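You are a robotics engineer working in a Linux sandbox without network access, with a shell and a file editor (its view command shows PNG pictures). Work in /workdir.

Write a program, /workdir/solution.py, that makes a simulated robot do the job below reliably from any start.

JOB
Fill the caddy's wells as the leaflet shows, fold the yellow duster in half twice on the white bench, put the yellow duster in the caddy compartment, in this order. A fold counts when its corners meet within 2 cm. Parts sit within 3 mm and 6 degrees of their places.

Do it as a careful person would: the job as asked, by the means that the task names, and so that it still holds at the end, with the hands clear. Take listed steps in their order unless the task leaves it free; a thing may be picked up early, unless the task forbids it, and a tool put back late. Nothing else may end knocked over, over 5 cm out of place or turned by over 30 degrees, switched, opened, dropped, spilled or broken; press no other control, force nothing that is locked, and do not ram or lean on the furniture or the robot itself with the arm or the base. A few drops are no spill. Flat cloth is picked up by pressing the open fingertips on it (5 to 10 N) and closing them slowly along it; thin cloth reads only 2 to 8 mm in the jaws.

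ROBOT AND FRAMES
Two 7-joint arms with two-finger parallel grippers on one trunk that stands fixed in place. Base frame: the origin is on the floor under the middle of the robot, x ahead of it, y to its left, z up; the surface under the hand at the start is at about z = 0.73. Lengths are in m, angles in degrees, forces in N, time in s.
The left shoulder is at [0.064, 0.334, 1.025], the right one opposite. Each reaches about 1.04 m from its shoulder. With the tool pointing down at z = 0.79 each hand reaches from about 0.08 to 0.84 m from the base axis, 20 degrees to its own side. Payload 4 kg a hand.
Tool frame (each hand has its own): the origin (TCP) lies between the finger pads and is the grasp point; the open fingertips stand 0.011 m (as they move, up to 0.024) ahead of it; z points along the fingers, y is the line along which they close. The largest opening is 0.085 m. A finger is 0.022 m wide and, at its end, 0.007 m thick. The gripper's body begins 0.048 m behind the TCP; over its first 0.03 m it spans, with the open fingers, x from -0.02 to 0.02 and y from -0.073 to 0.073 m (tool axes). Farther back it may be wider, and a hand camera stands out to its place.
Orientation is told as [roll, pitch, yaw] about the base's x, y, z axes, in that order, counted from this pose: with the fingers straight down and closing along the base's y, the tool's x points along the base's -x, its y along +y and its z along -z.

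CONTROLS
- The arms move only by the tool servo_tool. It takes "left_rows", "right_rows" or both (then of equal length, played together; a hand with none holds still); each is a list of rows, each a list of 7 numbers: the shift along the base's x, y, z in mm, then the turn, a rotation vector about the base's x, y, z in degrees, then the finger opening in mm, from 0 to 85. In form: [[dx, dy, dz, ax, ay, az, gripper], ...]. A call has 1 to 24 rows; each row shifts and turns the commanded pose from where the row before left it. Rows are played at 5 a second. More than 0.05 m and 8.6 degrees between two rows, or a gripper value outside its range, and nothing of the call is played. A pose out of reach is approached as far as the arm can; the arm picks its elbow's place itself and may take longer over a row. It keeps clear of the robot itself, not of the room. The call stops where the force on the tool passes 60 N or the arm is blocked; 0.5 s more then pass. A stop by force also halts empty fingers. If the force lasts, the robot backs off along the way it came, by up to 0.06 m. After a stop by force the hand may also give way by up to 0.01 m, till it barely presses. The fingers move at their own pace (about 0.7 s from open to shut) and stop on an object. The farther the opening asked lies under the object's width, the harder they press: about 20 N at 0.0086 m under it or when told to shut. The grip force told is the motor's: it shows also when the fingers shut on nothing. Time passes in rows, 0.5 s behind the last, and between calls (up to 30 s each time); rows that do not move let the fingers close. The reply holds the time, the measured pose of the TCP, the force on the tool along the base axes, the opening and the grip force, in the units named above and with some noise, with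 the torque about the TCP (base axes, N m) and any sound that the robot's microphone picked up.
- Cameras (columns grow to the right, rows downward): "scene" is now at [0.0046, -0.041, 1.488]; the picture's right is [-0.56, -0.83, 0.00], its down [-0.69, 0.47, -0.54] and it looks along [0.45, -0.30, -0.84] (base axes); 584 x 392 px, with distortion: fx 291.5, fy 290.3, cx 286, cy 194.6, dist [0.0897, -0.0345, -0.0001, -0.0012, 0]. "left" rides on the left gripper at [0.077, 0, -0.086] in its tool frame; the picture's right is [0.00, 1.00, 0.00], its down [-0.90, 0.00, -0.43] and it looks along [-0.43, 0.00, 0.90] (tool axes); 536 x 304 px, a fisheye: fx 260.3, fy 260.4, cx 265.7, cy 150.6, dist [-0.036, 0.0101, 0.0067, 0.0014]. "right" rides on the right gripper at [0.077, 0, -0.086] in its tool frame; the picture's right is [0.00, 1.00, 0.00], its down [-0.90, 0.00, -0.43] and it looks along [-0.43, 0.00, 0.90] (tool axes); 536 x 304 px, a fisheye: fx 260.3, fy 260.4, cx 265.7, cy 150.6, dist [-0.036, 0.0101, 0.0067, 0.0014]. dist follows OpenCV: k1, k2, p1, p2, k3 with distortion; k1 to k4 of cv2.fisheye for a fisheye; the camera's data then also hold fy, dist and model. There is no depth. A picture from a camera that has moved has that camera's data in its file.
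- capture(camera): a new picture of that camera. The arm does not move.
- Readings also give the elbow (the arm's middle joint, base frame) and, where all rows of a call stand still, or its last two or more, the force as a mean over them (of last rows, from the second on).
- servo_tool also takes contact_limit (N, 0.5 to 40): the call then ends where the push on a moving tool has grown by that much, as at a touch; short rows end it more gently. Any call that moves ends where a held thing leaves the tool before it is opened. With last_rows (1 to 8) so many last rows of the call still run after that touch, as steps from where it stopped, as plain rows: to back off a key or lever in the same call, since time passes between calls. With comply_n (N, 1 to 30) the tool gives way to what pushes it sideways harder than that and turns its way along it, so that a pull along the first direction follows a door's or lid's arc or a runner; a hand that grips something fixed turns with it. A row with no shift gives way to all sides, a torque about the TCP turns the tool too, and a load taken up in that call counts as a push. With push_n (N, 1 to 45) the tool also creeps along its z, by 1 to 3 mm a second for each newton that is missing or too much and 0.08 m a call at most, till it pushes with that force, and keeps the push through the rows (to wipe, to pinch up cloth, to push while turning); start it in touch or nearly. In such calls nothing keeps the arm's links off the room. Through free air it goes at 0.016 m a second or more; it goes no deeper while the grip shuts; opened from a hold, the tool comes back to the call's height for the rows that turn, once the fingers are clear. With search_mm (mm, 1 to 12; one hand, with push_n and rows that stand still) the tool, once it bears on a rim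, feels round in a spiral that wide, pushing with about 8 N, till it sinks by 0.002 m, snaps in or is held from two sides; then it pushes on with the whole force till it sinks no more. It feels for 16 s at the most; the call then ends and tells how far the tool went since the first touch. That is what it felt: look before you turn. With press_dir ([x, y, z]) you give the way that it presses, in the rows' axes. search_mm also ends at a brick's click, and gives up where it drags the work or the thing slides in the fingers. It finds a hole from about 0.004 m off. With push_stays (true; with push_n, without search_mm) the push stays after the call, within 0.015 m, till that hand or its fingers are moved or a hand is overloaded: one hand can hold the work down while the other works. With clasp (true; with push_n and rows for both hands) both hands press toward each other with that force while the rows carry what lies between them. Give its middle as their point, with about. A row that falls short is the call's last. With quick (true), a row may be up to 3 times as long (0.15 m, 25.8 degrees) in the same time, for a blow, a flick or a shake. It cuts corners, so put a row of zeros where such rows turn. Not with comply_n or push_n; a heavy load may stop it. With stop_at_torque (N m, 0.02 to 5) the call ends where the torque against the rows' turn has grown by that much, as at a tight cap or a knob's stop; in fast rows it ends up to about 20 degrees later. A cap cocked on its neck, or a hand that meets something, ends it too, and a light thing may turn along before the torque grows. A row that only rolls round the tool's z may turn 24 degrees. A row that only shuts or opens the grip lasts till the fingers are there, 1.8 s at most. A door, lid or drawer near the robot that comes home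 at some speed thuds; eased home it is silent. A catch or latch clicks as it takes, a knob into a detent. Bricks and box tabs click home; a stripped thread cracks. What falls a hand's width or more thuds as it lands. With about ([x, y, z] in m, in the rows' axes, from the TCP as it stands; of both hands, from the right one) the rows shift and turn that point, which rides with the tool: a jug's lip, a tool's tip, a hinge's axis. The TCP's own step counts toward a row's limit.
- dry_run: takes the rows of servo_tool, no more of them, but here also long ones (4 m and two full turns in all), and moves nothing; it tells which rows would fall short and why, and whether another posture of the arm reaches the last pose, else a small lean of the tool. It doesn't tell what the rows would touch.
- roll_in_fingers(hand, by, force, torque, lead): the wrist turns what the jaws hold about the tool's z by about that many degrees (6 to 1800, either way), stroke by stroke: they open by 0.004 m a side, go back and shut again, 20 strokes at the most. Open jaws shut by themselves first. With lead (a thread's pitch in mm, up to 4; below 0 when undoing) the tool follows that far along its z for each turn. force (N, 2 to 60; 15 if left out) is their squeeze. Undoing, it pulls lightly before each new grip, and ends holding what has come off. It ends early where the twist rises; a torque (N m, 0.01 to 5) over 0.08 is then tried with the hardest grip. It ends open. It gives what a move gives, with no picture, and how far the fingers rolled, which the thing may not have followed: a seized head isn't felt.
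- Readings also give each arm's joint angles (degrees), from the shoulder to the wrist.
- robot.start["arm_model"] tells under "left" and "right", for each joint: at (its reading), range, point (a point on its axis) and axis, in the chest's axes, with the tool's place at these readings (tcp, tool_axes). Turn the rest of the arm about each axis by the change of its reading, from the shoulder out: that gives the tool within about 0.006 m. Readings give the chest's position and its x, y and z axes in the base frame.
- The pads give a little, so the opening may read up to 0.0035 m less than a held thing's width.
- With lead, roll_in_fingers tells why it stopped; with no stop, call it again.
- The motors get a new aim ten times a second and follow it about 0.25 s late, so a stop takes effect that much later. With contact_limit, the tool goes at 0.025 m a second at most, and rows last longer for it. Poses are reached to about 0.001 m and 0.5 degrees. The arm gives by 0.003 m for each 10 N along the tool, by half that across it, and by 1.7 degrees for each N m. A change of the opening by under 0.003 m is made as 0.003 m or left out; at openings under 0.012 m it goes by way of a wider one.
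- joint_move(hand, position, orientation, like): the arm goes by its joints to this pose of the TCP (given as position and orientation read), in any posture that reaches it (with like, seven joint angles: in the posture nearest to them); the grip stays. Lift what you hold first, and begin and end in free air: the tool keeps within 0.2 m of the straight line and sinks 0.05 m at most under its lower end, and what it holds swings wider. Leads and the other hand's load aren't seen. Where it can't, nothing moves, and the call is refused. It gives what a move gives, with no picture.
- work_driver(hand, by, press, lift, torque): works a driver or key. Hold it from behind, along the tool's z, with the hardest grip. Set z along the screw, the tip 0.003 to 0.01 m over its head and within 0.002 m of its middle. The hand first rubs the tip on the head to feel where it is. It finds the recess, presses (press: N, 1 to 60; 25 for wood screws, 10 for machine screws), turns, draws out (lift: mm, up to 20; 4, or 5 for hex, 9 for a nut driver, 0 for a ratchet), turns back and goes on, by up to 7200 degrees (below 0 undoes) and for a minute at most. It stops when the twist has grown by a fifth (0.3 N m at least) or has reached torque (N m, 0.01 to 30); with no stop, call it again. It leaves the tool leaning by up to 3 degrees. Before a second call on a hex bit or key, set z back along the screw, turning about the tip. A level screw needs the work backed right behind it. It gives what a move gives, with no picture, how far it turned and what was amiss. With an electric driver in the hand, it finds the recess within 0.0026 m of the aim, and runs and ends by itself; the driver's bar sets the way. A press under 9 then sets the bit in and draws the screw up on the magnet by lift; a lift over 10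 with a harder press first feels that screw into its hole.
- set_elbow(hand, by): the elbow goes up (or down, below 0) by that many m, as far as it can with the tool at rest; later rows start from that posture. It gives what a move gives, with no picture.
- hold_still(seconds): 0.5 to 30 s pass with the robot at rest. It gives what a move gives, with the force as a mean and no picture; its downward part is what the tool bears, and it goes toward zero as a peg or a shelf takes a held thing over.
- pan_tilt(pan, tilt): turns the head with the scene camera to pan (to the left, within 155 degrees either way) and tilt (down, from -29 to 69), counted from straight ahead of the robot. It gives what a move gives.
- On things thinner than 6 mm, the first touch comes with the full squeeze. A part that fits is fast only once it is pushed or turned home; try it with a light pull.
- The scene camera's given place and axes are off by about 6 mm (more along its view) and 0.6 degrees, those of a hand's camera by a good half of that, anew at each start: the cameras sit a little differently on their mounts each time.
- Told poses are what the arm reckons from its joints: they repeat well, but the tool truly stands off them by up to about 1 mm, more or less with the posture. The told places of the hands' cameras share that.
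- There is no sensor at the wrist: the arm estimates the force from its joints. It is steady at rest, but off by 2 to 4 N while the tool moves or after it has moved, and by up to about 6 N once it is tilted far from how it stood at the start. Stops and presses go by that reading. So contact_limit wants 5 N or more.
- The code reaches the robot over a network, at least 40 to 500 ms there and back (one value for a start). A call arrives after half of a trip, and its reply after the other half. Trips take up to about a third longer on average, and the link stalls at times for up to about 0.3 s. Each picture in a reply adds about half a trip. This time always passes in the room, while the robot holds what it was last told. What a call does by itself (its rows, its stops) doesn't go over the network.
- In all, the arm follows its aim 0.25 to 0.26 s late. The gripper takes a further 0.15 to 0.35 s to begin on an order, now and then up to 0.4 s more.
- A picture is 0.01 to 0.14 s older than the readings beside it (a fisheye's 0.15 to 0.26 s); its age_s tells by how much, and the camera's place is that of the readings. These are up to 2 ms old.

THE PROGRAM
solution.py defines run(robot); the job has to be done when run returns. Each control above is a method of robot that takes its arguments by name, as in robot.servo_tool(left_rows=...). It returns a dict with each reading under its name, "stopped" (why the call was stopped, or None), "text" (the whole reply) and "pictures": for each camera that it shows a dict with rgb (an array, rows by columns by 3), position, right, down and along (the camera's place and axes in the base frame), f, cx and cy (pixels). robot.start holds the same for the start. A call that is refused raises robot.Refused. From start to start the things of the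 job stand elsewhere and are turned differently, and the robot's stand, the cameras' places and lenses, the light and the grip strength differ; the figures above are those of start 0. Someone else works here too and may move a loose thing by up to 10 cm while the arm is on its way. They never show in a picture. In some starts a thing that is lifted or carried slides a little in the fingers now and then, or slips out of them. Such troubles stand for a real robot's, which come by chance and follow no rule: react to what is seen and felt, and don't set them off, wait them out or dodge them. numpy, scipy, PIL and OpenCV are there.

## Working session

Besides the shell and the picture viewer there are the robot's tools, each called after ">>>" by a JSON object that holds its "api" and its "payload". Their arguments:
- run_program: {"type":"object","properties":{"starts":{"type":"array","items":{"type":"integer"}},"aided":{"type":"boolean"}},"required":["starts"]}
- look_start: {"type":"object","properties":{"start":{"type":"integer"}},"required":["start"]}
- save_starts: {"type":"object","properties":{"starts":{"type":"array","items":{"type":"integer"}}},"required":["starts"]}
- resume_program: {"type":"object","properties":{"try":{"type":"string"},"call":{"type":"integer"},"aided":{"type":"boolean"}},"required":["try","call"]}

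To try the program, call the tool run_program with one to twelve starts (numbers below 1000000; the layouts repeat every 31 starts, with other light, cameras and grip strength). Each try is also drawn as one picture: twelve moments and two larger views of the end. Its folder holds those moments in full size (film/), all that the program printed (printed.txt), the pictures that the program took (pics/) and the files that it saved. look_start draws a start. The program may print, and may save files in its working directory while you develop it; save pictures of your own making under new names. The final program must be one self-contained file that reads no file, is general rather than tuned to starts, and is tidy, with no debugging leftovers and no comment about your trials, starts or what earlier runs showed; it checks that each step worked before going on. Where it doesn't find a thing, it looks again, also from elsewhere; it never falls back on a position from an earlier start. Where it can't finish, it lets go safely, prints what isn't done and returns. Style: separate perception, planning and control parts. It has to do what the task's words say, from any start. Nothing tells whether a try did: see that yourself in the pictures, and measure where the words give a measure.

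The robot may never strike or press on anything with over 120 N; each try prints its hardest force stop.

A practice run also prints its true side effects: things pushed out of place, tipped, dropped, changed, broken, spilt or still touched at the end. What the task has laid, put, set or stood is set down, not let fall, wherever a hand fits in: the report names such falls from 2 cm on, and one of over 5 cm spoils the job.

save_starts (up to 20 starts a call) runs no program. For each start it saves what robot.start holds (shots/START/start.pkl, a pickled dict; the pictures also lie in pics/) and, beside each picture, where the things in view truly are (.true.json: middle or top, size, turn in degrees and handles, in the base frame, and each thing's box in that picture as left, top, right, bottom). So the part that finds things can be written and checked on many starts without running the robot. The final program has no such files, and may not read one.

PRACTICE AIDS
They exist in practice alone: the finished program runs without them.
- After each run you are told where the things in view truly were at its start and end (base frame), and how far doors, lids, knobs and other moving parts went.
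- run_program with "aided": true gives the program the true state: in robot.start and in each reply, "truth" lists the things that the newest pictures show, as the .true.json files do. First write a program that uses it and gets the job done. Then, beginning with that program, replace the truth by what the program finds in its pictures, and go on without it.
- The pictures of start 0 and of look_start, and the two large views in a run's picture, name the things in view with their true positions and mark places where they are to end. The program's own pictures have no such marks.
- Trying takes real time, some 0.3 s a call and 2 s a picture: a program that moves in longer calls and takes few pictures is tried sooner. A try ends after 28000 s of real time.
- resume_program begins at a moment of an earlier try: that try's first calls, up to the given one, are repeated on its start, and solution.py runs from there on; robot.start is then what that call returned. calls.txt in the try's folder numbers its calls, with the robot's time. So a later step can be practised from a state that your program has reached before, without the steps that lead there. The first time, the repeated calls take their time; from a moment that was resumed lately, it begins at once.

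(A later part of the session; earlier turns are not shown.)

View /workdir/tmp/a.png

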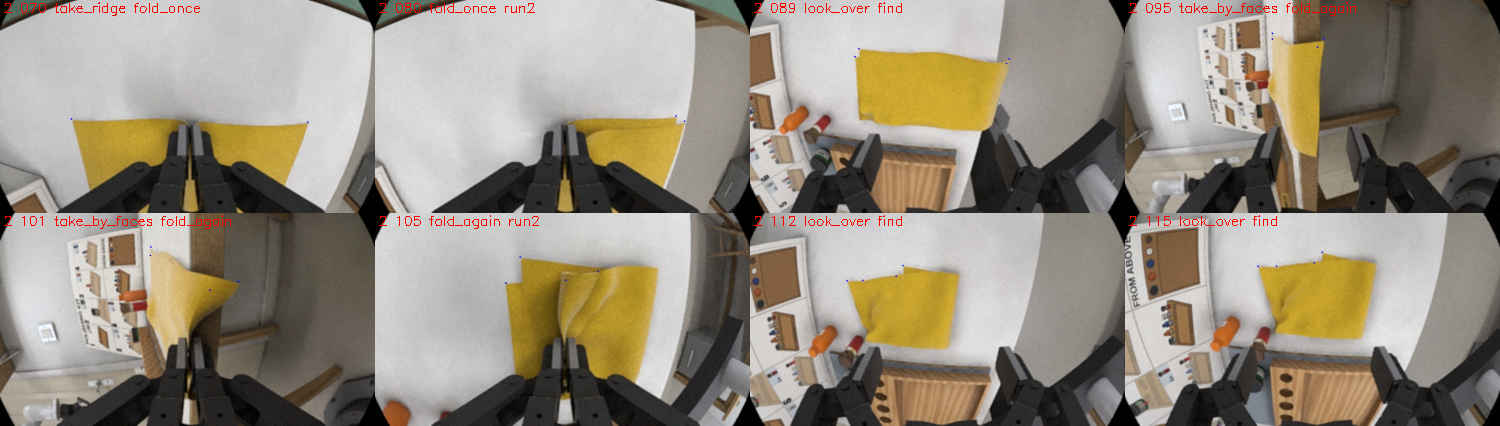

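```bash
cd /workdir && wc -l src/* exp/* && cat build.sh
```

```text
    11 src/00_head.py
   102 src/10_geometry.py
    92 src/20_hand.py
   113 src/30_things.py
   215 src/40_view.py
   143 src/50_scene.py
   269 src/55_parts.py
    89 src/57_duster.py
   115 src/70_route.py
   152 src/72_grasp.py
   223 src/75_cloth.py
   148 src/80_rig.py
   153 src/82_bench.py
   205 src/85_fill.py
   299 src/87_fold.py
   226 exp/b2.py
    39 exp/base.py
     6 exp/c1.py
    19 exp/cl.py
    43 exp/dbg.py
    27 exp/e1.py
    32 exp/e10.py
    40 exp/e11.py
    20 exp/e12.py
    14 exp/e13.py
    16 exp/e14.py
    31 exp/e15.py
    22 exp/e16.py
    19 exp/e17.py
    12 exp/e18.py
    38 exp/e19.py
    32 exp/e2.py
    15 exp/e3.py
    30 exp/e4.py
    17 exp/e5.py
    24 exp/e6.py
    38 exp/e7.py
    39 exp/e8.py
    38 exp/e9.py
   218 exp/lib.py
    22 exp/m1.py
    13 exp/p1.py
    22 exp/s1.py
  3441 total
#!/bin/bash
# usage: build.sh [extra files appended]
cd /workdir
python3 - "$@" <<'P'
import sys,glob
parts=[open(f).read().strip('\n') for f in sorted(glob.glob('src/*.py'))+sys.argv[1:]]
open('solution.py','w').write('\n\n\n'.join(parts)+'\n')
P
python3 -c "import ast;ast.parse(open('/workdir/solution.py').read())" && wc -l solution.py
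```

```bash
cd /workdir && cat src/87_fold.py
```

```text
# --------------------------------------------------------------------------------------
# Control: folding and stowing the duster
# --------------------------------------------------------------------------------------

GIVE = 0.0003
ONE_LAYER, TWO_LAYERS = 0.0012, 0.003


class Folder:
    """Folds the duster and stows it. `touch` tells, by hand, where the pinched cloth is in the tool frame."""

    def __init__(self, bench):
        self.bench, self.rig, self.scene = bench, bench.rig, bench.scene
        self.ahead, self.left = self.scene.bench.R.T[:2]
        self.sheet, self.touch = None, {}

    def middle(self):
        return frame_of(self.sheet.corners)

    def find(self, stage, near):
        """Finds the duster's corners from over a point; the more often it has to look elsewhere, the fewer will do."""
        self.bench.use("right")
        views, aside = [], [0 * UP, 0 * UP, -self.left, self.ahead, -self.ahead, self.left]
        for way, enough in zip(aside, (4, 3, 2, 2, 2, 1)):
            views.append(self.bench.look_over(near + 0.08 * way, BENCH_TOP, (-0.035, 0.0, 0.1 + 0.6 * stage.width)))
            self.sheet = find_duster(views, self.scene, stage)
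            log('FIND', len(views), self.sheet and (self.sheet.shown * 1, MM(self.sheet.corners), (size_errors(self.sheet, stage) * 1000).round()))
            if self.sheet is not None:
                if self.sheet.shown.sum() >= enough:
                    return
                near = (self.sheet.corners.sum(axis=0) + self.sheet.corners[~self.sheet.shown].sum(axis=0)) / (8 - self.sheet.shown.sum())
        raise Setback("the duster was not found")

    def glance(self, stage, hands):
        """Looks from where these hands are whether the duster has been moved, and if so finds it anew."""
        sheet = find_duster([self.rig.look(hand) for hand in hands], self.scene, stage)
        log('GLANCE', sheet and (sheet.shown * 1, MM(sheet.corners), lies_as_before(self.scene, sheet, self.sheet)))
        if sheet is not None and sheet.shown.all():
            self.sheet = sheet
        elif sheet is None or not lies_as_before(self.scene, sheet, self.sheet):
            self.find(stage, frame_of((sheet or self.sheet).corners).p)

    def hover(self, pinches, lift):
        for hand, pinch in pinches.items():
            pose = pinch_pose(pinch, lift=lift)
            self.bench.travel(hand, leaned_into_reach(hand, pose.p, pose.R), pinch.width)

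    def is_over(self, pinches):
        return all(length(level(self.rig.aim[hand].p - pinch_pose(pinch).p)) < 0.02
                   and length(turn_vector(self.rig.aim[hand].R @ pinch_pose(pinch).R.T)) < 0.3 for hand, pinch in pinches.items())

    def set_on(self, pinches, force):
        """Sets the open fingertips on the cloth with this force, and tells how high each hand is then aimed."""
        rig = self.rig
        rig.move({hand: pinch_pose(pinch, lift=0.03) for hand, pinch in pinches.items()})
        rig.move({hand: pinch_pose(pinch, lift=0.004) for hand, pinch in pinches.items()}, 0.012)
        rig.settle(*pinches)
        rig.move({hand: pinch_pose(pinch, lift=0.003) for hand, pinch in pinches.items()})
        rig.press(list(pinches), force, rows=6)
        lifts = {hand: rig.pose[hand].p[2] - pinch_pose(pinch).p[2] - GIVE * force for hand, pinch in pinches.items()}
        log('PRESS', [(round(lifts[hand] * 1000, 1), round(tilt_of(pinch)), rig.force(hand)[2]) for hand, pinch in pinches.items()])
        rig.aim.update({hand: pinch_pose(pinch, lift=lifts[hand]) for hand, pinch in pinches.items()})
        return lifts

    def pinch(self, pinches, force):
        """Closes the fingers slowly along the cloth, easing off for the last of it, and tells the poses of what they hold."""
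        rig, last = self.rig, 0.012
        lifts = self.set_on(pinches, force)
        width = max(pinch.width for pinch in pinches.values())
        openings = np.linspace(width, last, round((width - last) / 0.007) + 1)
        for wider, opening in zip(openings, openings[1:]):
            poses = {hand: pinch_pose(pinch, opening, lifts[hand]) for hand, pinch in pinches.items()}
            rig.play({hand: [(pose, wider), (pose, opening)] for hand, pose in poses.items()})
        log('GATHERED', [rig.force(hand) for hand in pinches])
        eased = {hand: moved(poses[hand], UP * (GIVE * force + 0.001)) for hand in pinches}
        if rig.play({hand: [(pose, last), (pose, 0.0), (pose, 0.0)] for hand, pose in eased.items()}):
            rig.play({hand: [(pose, 0.0)] * 2 for hand, pose in eased.items()})
        for _ in range(5):
            before = [rig.width(hand) for hand in pinches]
            rig.wait(1.0)
            if np.allclose(before, [rig.width(hand) for hand in pinches], atol=0.0003):
                break
        log('FIRM', [rig.width(hand) * 1000 for hand in pinches])
        self.touch = {hand: local_to(rig.aim[hand], pinch.anchor) for hand, pinch in pinches.items()}
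        return self.held()

    def held(self):
        return {hand: Pose(place(self.rig.aim[hand], touch), self.rig.aim[hand].R) for hand, touch in self.touch.items()}

    def holds(self, least=ONE_LAYER):
        return all(self.rig.width(hand) > least for hand in self.touch)

    def carry(self, stations, step=0.012, floor=LOWEST_FINGER):
        stopped = self.rig.follow(carrying(self.touch, stations, step, floor))
        if stopped or not self.holds():
            raise Setback(f"the duster was not carried through: {stopped or 'it left the fingers'}")

    def release(self, hand, opening, away):
        """Opens the fingers a little and slides them out of the cloth."""
        rig = self.rig
        del self.touch[hand]
        rise = max(lowest(rig.aim[hand], 0.003) - lowest(rig.aim[hand], opening), 0.0)
        rig.play({hand: [(moved(rig.aim[hand], UP * rise), opening)] * 3})
        rig.shift([hand], away, 0.008)
        rig.move({hand: leaned_into_reach(hand, rig.aim[hand].p + UP * 0.06, rig.aim[hand].R)}, 0.02)

    def unpinch(self, pinches):
        """Spreads out again what the fingers have gathered."""
        rig, self.touch = self.rig, {}
        rig.move({hand: pinch_pose(pinch, 0.0, -0.002) for hand, pinch in pinches.items()})
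        rig.play({hand: [(pinch_pose(pinch, opening, -0.002), opening) for opening in np.linspace(0.008, pinch.width + 0.012, 12)]
                  for hand, pinch in pinches.items()})
        rig.shift(list(pinches), UP * 0.04)

    def draw(self, stage, by):
        """Slides the duster along under two fingertips, unless it turns out to have been moved meanwhile."""
        rig, hand, start = self.rig, "right", self.middle().p
        pinch = drag_pinch(self.scene, hand, start, by)
        if pinch is None:
            raise Setback("the duster is out of reach")
        self.bench.use(hand)
        self.hover({hand: pinch}, 0.12)
        self.glance(stage, [hand])
        if length(self.middle().p - start) < 0.01 and self.is_over({hand: pinch}):
            self.set_on({hand: pinch}, 6)
            rig.shift([hand], by, 0.008)
            log('DRAGGED', rig.force(hand))
            rig.shift([hand], UP * 0.03, 0.01)
            self.find(stage, start + by)
            rel('dragged')

    def draw_into_place(self):
        """Slides the flat duster to where both hands can take it well."""
        scene = self.scene
        for attempt in range(5):
            frame = self.middle()
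            spot = folding_spot(scene, frame)
            if spot is None:
                raise Setback("there is no room to fold the duster")
            terrain = low_terrain(scene)
            log('SPOT', MM(frame.p), MM(spot.p), spot_cost(scene, terrain, frame), spot_cost(scene, terrain, spot))
            if spot_cost(scene, terrain, frame) < spot_cost(scene, terrain, spot) + 2 + 2 * attempt:
                return
            self.draw(FLAT, spot.p - frame.p)

    def take_ridge(self):
        """Pinches the middle line of the flat duster at both ends, and tells the poses of what the fingers hold."""
        rig, scene = self.rig, self.scene
        for attempt in range(6):
            self.draw_into_place()
            before = self.middle()
            pinches = ridge_pinches(low_terrain(scene), before)
            if pinches is None:
                continue
            self.hover(dict(reversed(pinches.items())), 0.11)
            self.glance(FLAT, HANDS)
            rel('flat')
            pinches = ridge_pinches(low_terrain(scene), self.middle())
            if pinches is None or not self.is_over(pinches):
                continue
            held = self.pinch(pinches, 6)
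            sides = np.array([flanks(rig.look(hand), pinch.anchor, unit(level(self.middle().p - pinch.anchor))) for hand, pinch in pinches.items()])
            log('FLANKS', sides.ravel() * 1000)
            rel('pinched', pinches)
            if self.holds() and not np.any(abs(np.diff(sides)) > 0.009 + 0.001 * attempt):
                return held
            self.unpinch(pinches)
        raise Setback("the duster's middle could not be pinched up")

    def fold_once(self):
        rig, scene = self.rig, self.scene
        self.bench.use("left")
        self.find(FLAT, place(scene.bench, [-0.09, -0.15, 0.0]))
        self.take_ridge()
        self.carry({hand: [pose, moved(pose, UP * 0.02)] for hand, pose in self.held().items()}, 0.004)
        for n, stations in enumerate(ridge_ways(scene, self.held())):
            if rig.would_reach(carrying(self.touch, stations)):
                break
        else:
            raise Setback("there is no way to lay the duster down")
        log('WAY', n)
        self.carry(stations)
        self.release("left", 0.022, self.ahead * 0.02 + UP * 0.004)
        self.bench.park("left")
        rel('fold1')
        way = swing_way(scene, self.held()["right"])
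        self.carry({"right": way}, 0.008)
        self.release("right", 0.022, self.left * 0.015 + UP * 0.004)
        self.find(HALVED, way[-1].p - 0.11 * self.ahead - 0.046 * self.left)
        rel('swung')

    def way_to_edge(self, near_side, overhang):
        """The shift that brings the middle of the duster's near side out over the bench's edge, where it can be taken."""
        x, y, _ = local_to(self.scene.bench, near_side)
        return (-BENCH_DEPTH / 2 - overhang - x) * self.ahead + min(past_plate(self.scene) - y, 0.0) * self.left

    def draw_to_edge(self):
        """Sees to it that the near end of the halved duster stands out over the bench's edge."""
        for _ in range(4):
            frame = self.middle()
            by = self.way_to_edge(self.sheet.corners[1:3].mean(axis=0) - DUSTER_SIDE * frame.R[:, 0], OVERHANG + 0.004)
            log('TO EDGE', by @ self.scene.bench.R * 1000)
            if -0.009 < by @ self.ahead < 0.016 and edge_grips(self.scene, frame):
                return
            self.draw(HALVED, by)
        raise Setback("the halved duster could not be brought to the bench's edge")

    def push_to_edge(self, hand):
        """Pushes the folded duster by its far side till its near side stands out over the bench's edge."""
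        rig, scene, pushes = self.rig, self.scene, 0
        for attempt in range(9):
            near, far = self.sheet.corners[[0, 3]].mean(axis=0), self.sheet.corners[1:3].mean(axis=0)
            by = self.way_to_edge(near, OVERHANG)
            short = -by @ self.ahead
            log('SHORT BY', round(short * 1000))
            if short < 0.003 + 0.001 * pushes:
                return
            by = -short * self.ahead + max(by @ self.left, -0.3 * short) * self.left
            push = edge_push(scene, hand, far + 0.03 * self.ahead, by - 0.03 * self.ahead)
            if push is None:
                raise Setback("the duster's far side is out of reach")
            if attempt and self.is_over({hand: push}):
                self.set_on({hand: push}, 3)
                tips = place(rig.aim[hand], hand_skin(DRAG_WIDTH))
                gap = np.min((tips[tips[:, 2] < BENCH_TOP + 0.005] - far) @ self.ahead)
                rig.follow({hand: in_rows([rig.aim[hand], moved(rig.aim[hand], -gap * self.ahead), moved(rig.aim[hand], by - gap * self.ahead)], 0.007)})
                log('PUSHED', round(gap * 1000), round(short * 1000), rig.force(hand))
                rig.shift([hand], self.ahead * 0.008 + UP * 0.04, 0.02)
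                self.find(QUARTERED, (near + far) / 2 + by)
                pushes += 1
                rel('pushed')
            else:
                self.hover({hand: push}, 0.11)
                self.glance(QUARTERED, [hand])
        raise Setback("the folded duster could not be pushed to the bench's edge")

    def take_by_faces(self, hand, plans):
        """Takes the duster's near side by the first grip that the arm can follow up; plans pairs each with its way."""
        rig, touch = self.rig, {hand: FACES_TOUCH}
        for grip, way in plans:
            down = way_in(grip)
            self.bench.travel(hand, leaned_into_reach(hand, down[0].p + UP * 0.06, down[0].R, FACES_TOUCH), FACES_WIDTH)
            rig.rearrange(hand)
            if rig.would_reach(carrying(touch, {hand: down + way}, floor=0.0)):
                break
        else:
            raise Setback("there is no way to take the duster at the bench's edge")
        log('FACES', MM(grip.point), grip[2:], grip.forward @ self.scene.bench.R)
        stopped = rig.follow(carrying(touch, {hand: down[:3]}, 0.03, 0.0))
        rig.settle(hand)
        log('LOW', stopped, np.round(rig.reply['right_joint angles']), rig.force(hand))
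        rel('low')
        stopped = stopped or rig.follow(carrying(touch, {hand: down[2:]}, 0.01, 0.0))
        if stopped:
            raise Setback(f"the hand did not get to the bench's edge: {stopped}")
        for opening in (0.03, 0.014, 0.0, 0.0):
            rig.grip([hand], opening, 1)
        self.touch = touch
        rel('clamped')
        log('CLAMP', rig.width(hand) * 1000, rig.force(hand))
        return grip, way

    def fold_again(self):
        scene, hand = self.scene, "right"
        self.draw_to_edge()
        terrain, far = low_terrain(scene), self.sheet.corners[1:3].mean(axis=0)
        plans = [(grip, over_way(grip, far)) for grip in edge_grips(scene, self.middle())]
        grip, way = self.take_by_faces(hand, [(grip, way) for grip, way in plans
                                              if is_free(terrain, hand, carrying({hand: FACES_TOUCH}, {hand: way[2:]})[hand])])
        self.carry({hand: way[:5]}, floor=0.0)
        self.carry({hand: way[4:]}, 0.008, BENCH_TOP + 0.0055)
        rel('laid2'); log('JOINTS', np.round(self.rig.reply['right_joint angles']), self.rig.reply['right_elbow'])
        self.release(hand, 0.012, grip.forward * 0.04 + UP * SWEEP_RISE)
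        self.find(QUARTERED, far - grip.forward * DUSTER_SIDE / 4)
        rel('fold2')

    def stow(self):
        rig, scene, hand = self.rig, self.scene, "right"
        self.push_to_edge(hand)
        costs = [(onward[0] + 12 * rank, grip) for rank, grip in enumerate(edge_grips(scene, self.middle()))
                 if (onward := next(stowing_ways(scene, hand, grip), None))]
        grip, up = self.take_by_faces(hand, [(grip, way_up(grip)) for _, grip in sorted(costs, key=lambda cost: cost[0])])
        self.carry({hand: up}, floor=0.0)
        log('LIFTED', rig.width(hand) * 1000)
        rel('hang3')
        for cost, way, forward in stowing_ways(scene, hand, grip):
            away = -forward * 0.03 + UP * 0.015
            if rig.would_reach(carrying(self.touch, {hand: way + [moved(way[-1], away), moved(way[-1], away + UP * 0.06)]}, floor=0.0)):
                break
        else:
            raise Setback("there is no way to lay the duster in the compartment")
        log('STOW', round(cost), forward @ scene.bench.R, np.degrees(np.arcsin(-way[-1].R[2, 2])))
        self.carry({hand: way[:6]}, 0.02, 0.0)
        rel('over')
        self.carry({hand: way[5:]}, 0.008, CADDY_FLOOR + 0.003)
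        rel('laid'); log('JOINTS', np.round(self.rig.reply['right_joint angles']), self.rig.reply['right_elbow'])
        self.release(hand, 0.016, away)
        self.find(STOWED, place(scene.caddy, rectangle(*COMPARTMENT).mean(axis=0)))
        rel('end')
```

```bash
cd /workdir && cat src/75_cloth.py
```

```text
# --------------------------------------------------------------------------------------
# Planning: handling the duster
# --------------------------------------------------------------------------------------

# Two fingertips on the cloth or the bench, `width` apart along `across`, with the anchor between them.
Pinch = namedtuple("Pinch", "anchor across R width")
RIDGE_INSET, RIDGE_WIDTH, RIDGE_TILT = 0.016, 0.036, 9
DRAG_WIDTH = 0.07
LOWEST_FINGER = BENCH_TOP + 0.004
SWING_PIVOT, SWING = np.array([-0.0625, 0.151, 0.0]), np.radians(101)

# Jaws that take the duster by its faces where it stands out over the bench's edge. It leaves them at `point` toward
# `forward`, dipping by `dip` degrees. The camera is to the left (`side` 1) or the right (-1), and the wrist
# `askew` degrees to the right.
Grip = namedtuple("Grip", "point forward dip side askew")
OVERHANG, GRIP_DIP, GRIP_GAP = 0.021, 18, 0.004
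FACES_WIDTH, FACES_TOUCH = 0.05, UP * fingertip(0.0)
RIDGE_END, OVERSHOOT, LAY_DIP, SWEEP_RISE = -0.18, -0.005, 43, 0.003


def pinch_pose(pinch, opening=None, lift=0.0):
    """The tool's pose while the fingers are this far apart."""
    edge = -FINGER_HALF_WIDTH * np.sign(pinch.R[2, 0]) * (abs(pinch.R[2, 0]) > 0.03)
    touch = [edge, 0.0, fingertip(pinch.width if opening is None else opening)]
    return Pose(pinch.anchor + UP * lift - pinch.R @ touch, pinch.R)


def tilt_of(pinch):
    return np.degrees(np.arcsin(pinch.R[2, 0]))


def low_terrain(scene):
    """The terrain for work with the fingertips on the bench."""
    return Terrain(scene, 0.008, -0.004)


def ridge_pinches(terrain, frame):
    """By hand, the pinch at its end of the flat duster's middle line; None if one can't be made."""
    pinches = {}
    for hand, side in zip(HANDS, (1, -1)):
        anchor = place(frame, [0.0, side * (DUSTER_SIDE / 2 - RIDGE_INSET), 0.001])
        options = (Pinch(anchor, frame.R[:, 0], tool_frame(-frame.R[:, 1], tilt), RIDGE_WIDTH) for tilt in range(RIDGE_TILT, 40))
        pinches[hand] = next((pinch for pinch in options if can_take(hand, pinch_pose(pinch))), None)
        if pinches[hand] is None or terrain.lift(pinch_pose(pinches[hand]), hand_skin(RIDGE_WIDTH)) > 0:
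            return None
    return pinches


def spot_cost(scene, terrain, frame):
    """How ill a place suits the first fold."""
    rim = place(frame, polygon(rectangle(*np.outer([1, 1], [-0.5, 0.5])) * DUSTER_SIDE, 8)[0])
    x, y, _ = local_to(scene.bench, rim).T
    if x.min() < -BENCH_DEPTH / 2 - 0.003 or y.min() < -BENCH_WIDTH / 2 or scene.ground(rim, 0.004).max() > BENCH_TOP:
        return np.inf
    pinches = ridge_pinches(terrain, frame)
    return sum(map(tilt_of, pinches.values())) if pinches else np.inf


def folding_spot(scene, frame):
    """Where the flat duster, turned as it is, is best pinched by both hands."""
    terrain = low_terrain(scene)
    points = place(scene.bench, lattice(np.arange(-0.17, -0.09, 0.01), np.arange(-0.23, -0.07, 0.01), 0.0).reshape(-1, 3))
    costs = np.array([spot_cost(scene, terrain, Pose(point, frame.R)) for point in points]).reshape(8, -1)
    costs = np.minimum(ndimage.maximum_filter(costs, 3), costs + 8).ravel() + 20 * length(points - frame.p)
    return Pose(points[np.argmin(costs)], frame.R) if np.isfinite(costs.min()) else None


def drag_pinch(scene, hand, start, by):
    """The open fingertips on the duster, side by side and ahead of its middle, for drawing it along; or None."""
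    terrain, anchor = low_terrain(scene), level(start + 0.07 * unit(by), BENCH_TOP + 0.001)
    options = [(tilt + 25 * abs(np.cross(along(angle), unit(by))[2]) + 10 * (sign < 0), angle, sign * tilt)
               for angle in HEADINGS for tilt in range(0, 45, 3) for sign in (1, -1)]
    for _, angle, tilt in sorted(options):
        pinch = Pinch(anchor, along(angle + np.pi / 2), tool_frame(along(angle), tilt), DRAG_WIDTH)
        poses = [moved(pinch_pose(pinch), share * by) for share in (0.0, 0.5, 1.0)]
        if all(can_take(hand, pose) and terrain.lift(pose, hand_skin(DRAG_WIDTH)) < 0 for pose in poses):
            return pinch
    return None


def leaning(R, direction, degrees):
    """The tool's axes with the wrist swung toward a direction."""
    return turn(np.cross(UP, direction) * np.radians(degrees)) @ R


def lowest(pose, opening):
    """How high the hand's lowest point is."""
    return place(pose, hand_skin(opening))[:, 2].min()


def carrying(touches, stations, step=0.012, floor=LOWEST_FINGER):
    """Rows that take the pinched cloth through stations. By hand: where the cloth is in the tool frame, and
    for each station where it is to be, with the tool's axes."""
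    ways = {hand: [] for hand in touches}
    for k in range(1, len(next(iter(stations.values())))):
        legs = {hand: (way[k - 1], way[k].p - way[k - 1].p, turn_vector(way[k].R @ way[k - 1].R.T)) for hand, way in stations.items()}
        count = int(max(max(length(shift) / step, length(by) / 0.07) for _, shift, by in legs.values())) + 1
        for hand, (start, shift, by) in legs.items():
            for share in np.arange(1, count + 1) / count:
                pose = leaned_into_reach(hand, start.p + shift * share, turn(by * share) @ start.R, touches[hand])
                ways[hand].append(moved(pose, UP * max(floor - lowest(pose, 0.003), 0.0)))
    return ways


def past_plate(scene):
    """The leftmost place along the bench's near edge at which a level hand is well clear of the robot's plate."""
    plate = local_to(scene.bench, rectangle(*ROBOT_PLATE, BENCH_TOP))
    return plate[plate[:, 0] > -BENCH_DEPTH / 2 - 0.1, 1].min(initial=0.1) - 0.055


def strip_middle(scene, y):
    """How far to the left the middle of the halved duster is laid: near y, with room to swing it round."""
    spots = lattice(np.arange(-0.28, -0.04, 0.01), np.arange(-0.2, 0.1, 0.005), 0.0)
    taken = spots[scene.ground(place(scene.bench, spots)) > BENCH_TOP]
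    return max(min(y, taken[:, 1].min(initial=0.1) - 0.185, past_plate(scene) - 0.062), -0.235)


def ridge_ways(scene, held):
    """Ways for both hands to lift the duster by its middle line, so that its halves hang together, and to lay it down.

    The first ones draw it onto the bench over the near edge, with the hands leaning more and more away from the robot.
    """
    ahead, left = scene.bench.R.T[:2]
    middle, across = (held["left"].p + held["right"].p) / 2, held["left"].p - held["right"].p
    square = turn(UP * wrap(heading(left) - heading(across)))
    y = strip_middle(scene, local_to(scene.bench, middle)[1])
    over_edge = ((-0.335, 0.10), (-0.335, 0.05), (-0.27, 0.04), (RIDGE_END - 0.033, 0.015), (RIDGE_END, 0.006))
    on_top = ((-0.27, 0.13), (-0.19, 0.085), (-0.07, 0.006))
    for stops, leans in ((over_edge, (0, 0)), (over_edge, (15, 0)), (over_edge, (25, 0)), (over_edge, (25, 15)),
                         (over_edge, (35, 25)), (on_top, (15, 15)), (on_top, (30, 15))):
        stations = {}
        for hand, side, lean in zip(HANDS, (1, -1), leans):
            out = side * (length(across) / 2 + 0.002)
            stations[hand] = [held[hand], moved(held[hand], UP * stops[0][1])] + [
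                Pose(place(scene.bench, [x, y + out, z + 0.001]), leaning(square @ held[hand].R, ahead, lean)) for x, z in stops]
        wrists = [pose.p - WRIST_BACK * pose.R[:, 2] for pose in stations["left"][2:]]
        if length(level(wrists - SHOULDER["right"])).min() > 0.21:
            yield stations


def swing_way(scene, held):
    """Stations for the hand that keeps the right end of the crease. It draws that end round to the back, about the
    point where the strip turns by itself."""
    pivot = held.p + scene.bench.R @ SWING_PIVOT
    return [Pose(pivot + R @ (held.p - pivot), R @ held.R) for R in turn(np.outer(np.linspace(0, SWING, 11), UP))]


def edge_push(scene, hand, start, by):
    """The open fingertips side by side on the bench at start, to push the duster along; or None."""
    terrain, way = low_terrain(scene), -scene.bench.R[:, 0]
    options = (Pinch(start, np.cross(UP, way), tool_frame(side * way, -side * tilt), DRAG_WIDTH)
               for tilt in sorted(range(-12, 36), key=lambda tilt: max(tilt, -3 * tilt)) for side in (1, -1))
    return next((pinch for pinch in options if all(can_take(hand, pose) and terrain.lift(pose, hand_skin(DRAG_WIDTH)) < 0
                                                   for pose in (pinch_pose(pinch), moved(pinch_pose(pinch), by)))), None)


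def by_faces(grip, ahead=0.0, up=0.0, dip=None):
    """A station for a grip, that far ahead and up from its point."""
    R = leaning(tool_frame(grip.side * np.cross(UP, grip.forward)), -grip.forward, 90 - (grip.dip if dip is None else dip))
    return Pose(grip.point + ahead * grip.forward + up * UP, R @ turn([0.0, np.radians(grip.askew) * grip.side, 0.0]))


def fits_at_edge(scene, pose):
    """Whether the open hand, low in front of the bench, is clear of the robot's plate and the table beside the bench."""
    points = place(pose, hand_skin(FACES_WIDTH))
    beside = local_to(scene.bench, points)[:, 1] < 0.01 - BENCH_WIDTH / 2
    over_plate = within(upright(0, 0, 0, 0), ROBOT_PLATE, points, 0.015)
    return bool(np.all(points[:, 2] > np.where(over_plate, ROBOT_PLATE_TOP + 0.025, np.where(beside, BENCH_TOP + 0.012, 0.0))))


def edge_grips(scene, frame):
    """The grips that fit the middle of the duster's near side."""
    forward = frame.R[:, 0]
    back = (local_to(scene.bench, frame.p)[0] + BENCH_DEPTH / 2 + GRIP_GAP) / (forward @ scene.bench.R[:, 0])
    grips = (Grip(level(frame.p - back * forward, BENCH_TOP + 0.002), forward, dip, side, askew)
             for side, dip, askew in itertools.product((-1, 1), (GRIP_DIP, GRIP_DIP + 10), (0, 12, 22)))
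    return [grip for grip in grips if fits_at_edge(scene, compose(by_faces(grip), Pose(-FACES_TOUCH, np.eye(3))))]


def way_in(grip):
    """Stations from over the bench's edge down in front of it, and on to the grip."""
    return [by_faces(grip, 0.015, 0.15, 90), by_faces(grip, -0.043, 0.06, 52), by_faces(grip, -0.055), by_faces(grip)]


def over_way(grip, far_end):
    """Stations that take the strip's near end up and over onto its far end, like a page of a book."""
    span = 2 * (far_end - grip.point) @ grip.forward - DUSTER_SIDE + OVERSHOOT
    arch = ((0, 0, 0), (0.03, 0.3, 0.12), (0.2, 0.78, 0.42), (0.5, 1, 0.72), (0.75, 0.72, 0.92), (0.92, 0.3, 1), (1, 0, 1))
    return [by_faces(grip, span * share, 0.44 * span * rise + 0.004 * share, grip.dip + (180 - LAY_DIP - grip.dip) * turned)
            for share, rise, turned in arch]


def way_up(grip):
    """Stations that raise the folded duster till it hangs."""
    return [by_faces(grip, *stop) for stop in ((), (0.0, 0.025, grip.dip + 8), (0.012, 0.06, 52), (0.045, 0.1, 75), (0.08, 0.14, 90))]


def stowing_ways(scene, hand, grip):
    """Ways to hang the duster into the compartment and lay it down there, each with its cost, the gentlest first."""
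    terrain, start, high, options = Terrain(scene, 0.005, 0.001), way_up(grip)[-1], CADDY_FLOOR + 0.19, []
    for quarter, off, dip, twist in itertools.product(range(4), {0, grip.askew}, (42, 50, 60, 72), (-1, 0, 1)):
        forward = along(heading(scene.caddy.R[:, 0]) + np.radians(90 * quarter - off))
        by = wrap(heading(forward) - heading(grip.forward)) + 2 * np.pi * twist
        room = 0.02 * (quarter % 2)
        middle = place(scene.caddy, rectangle(*COMPARTMENT).mean(axis=0) - [room / 2, 0.0, 0.0])
        there = grip._replace(point=level(middle, CADDY_FLOOR), forward=forward)
        stops = ((0.055 + room, 0.12, 1.0), (0.028 + room, 0.098, 0.65), (room / 2 - 0.014, 0.06, 0.25), (-0.036, 0.027, 0.05), (-0.043, 0.006, 0.0))
        ends = level(start.p, high), level(middle + stops[0][0] * forward, high)
        way = [start] + [Pose(ends[0] + (ends[1] - ends[0]) * share, turn(UP * by * share) @ start.R) for share in np.linspace(0, 1, 5)]
        way += [by_faces(there, ahead, up, dip + (90 - dip) * steep) for ahead, up, steep in stops]
        if abs(by) < 4:
            options.append((dip + off + 2 * abs(by) - 400 * room, way, forward))
    for cost, way, forward in sorted(options, key=lambda option: option[0]):
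        poses = carrying({hand: FACES_TOUCH}, {hand: way}, 0.025, CADDY_FLOOR + 0.004)[hand]
        if length(turn_vector(poses[-1].R @ way[-1].R.T)) < 0.15 and is_free(terrain, hand, poses):
            yield cost, way, forward


def is_free(terrain, hand, way):
    """Whether the hand can pass through these poses without meeting something or overturning its wrist."""
    rolls = [wrist_roll(hand, pose) for pose in way]
    return (max(map(abs, rolls)) < ROLL_LIMIT and abs(np.diff(rolls)).max() < 1
            and all(terrain.lift(pose, hand_skin(0.008)) <= 0 for pose in way[::-2]))
```

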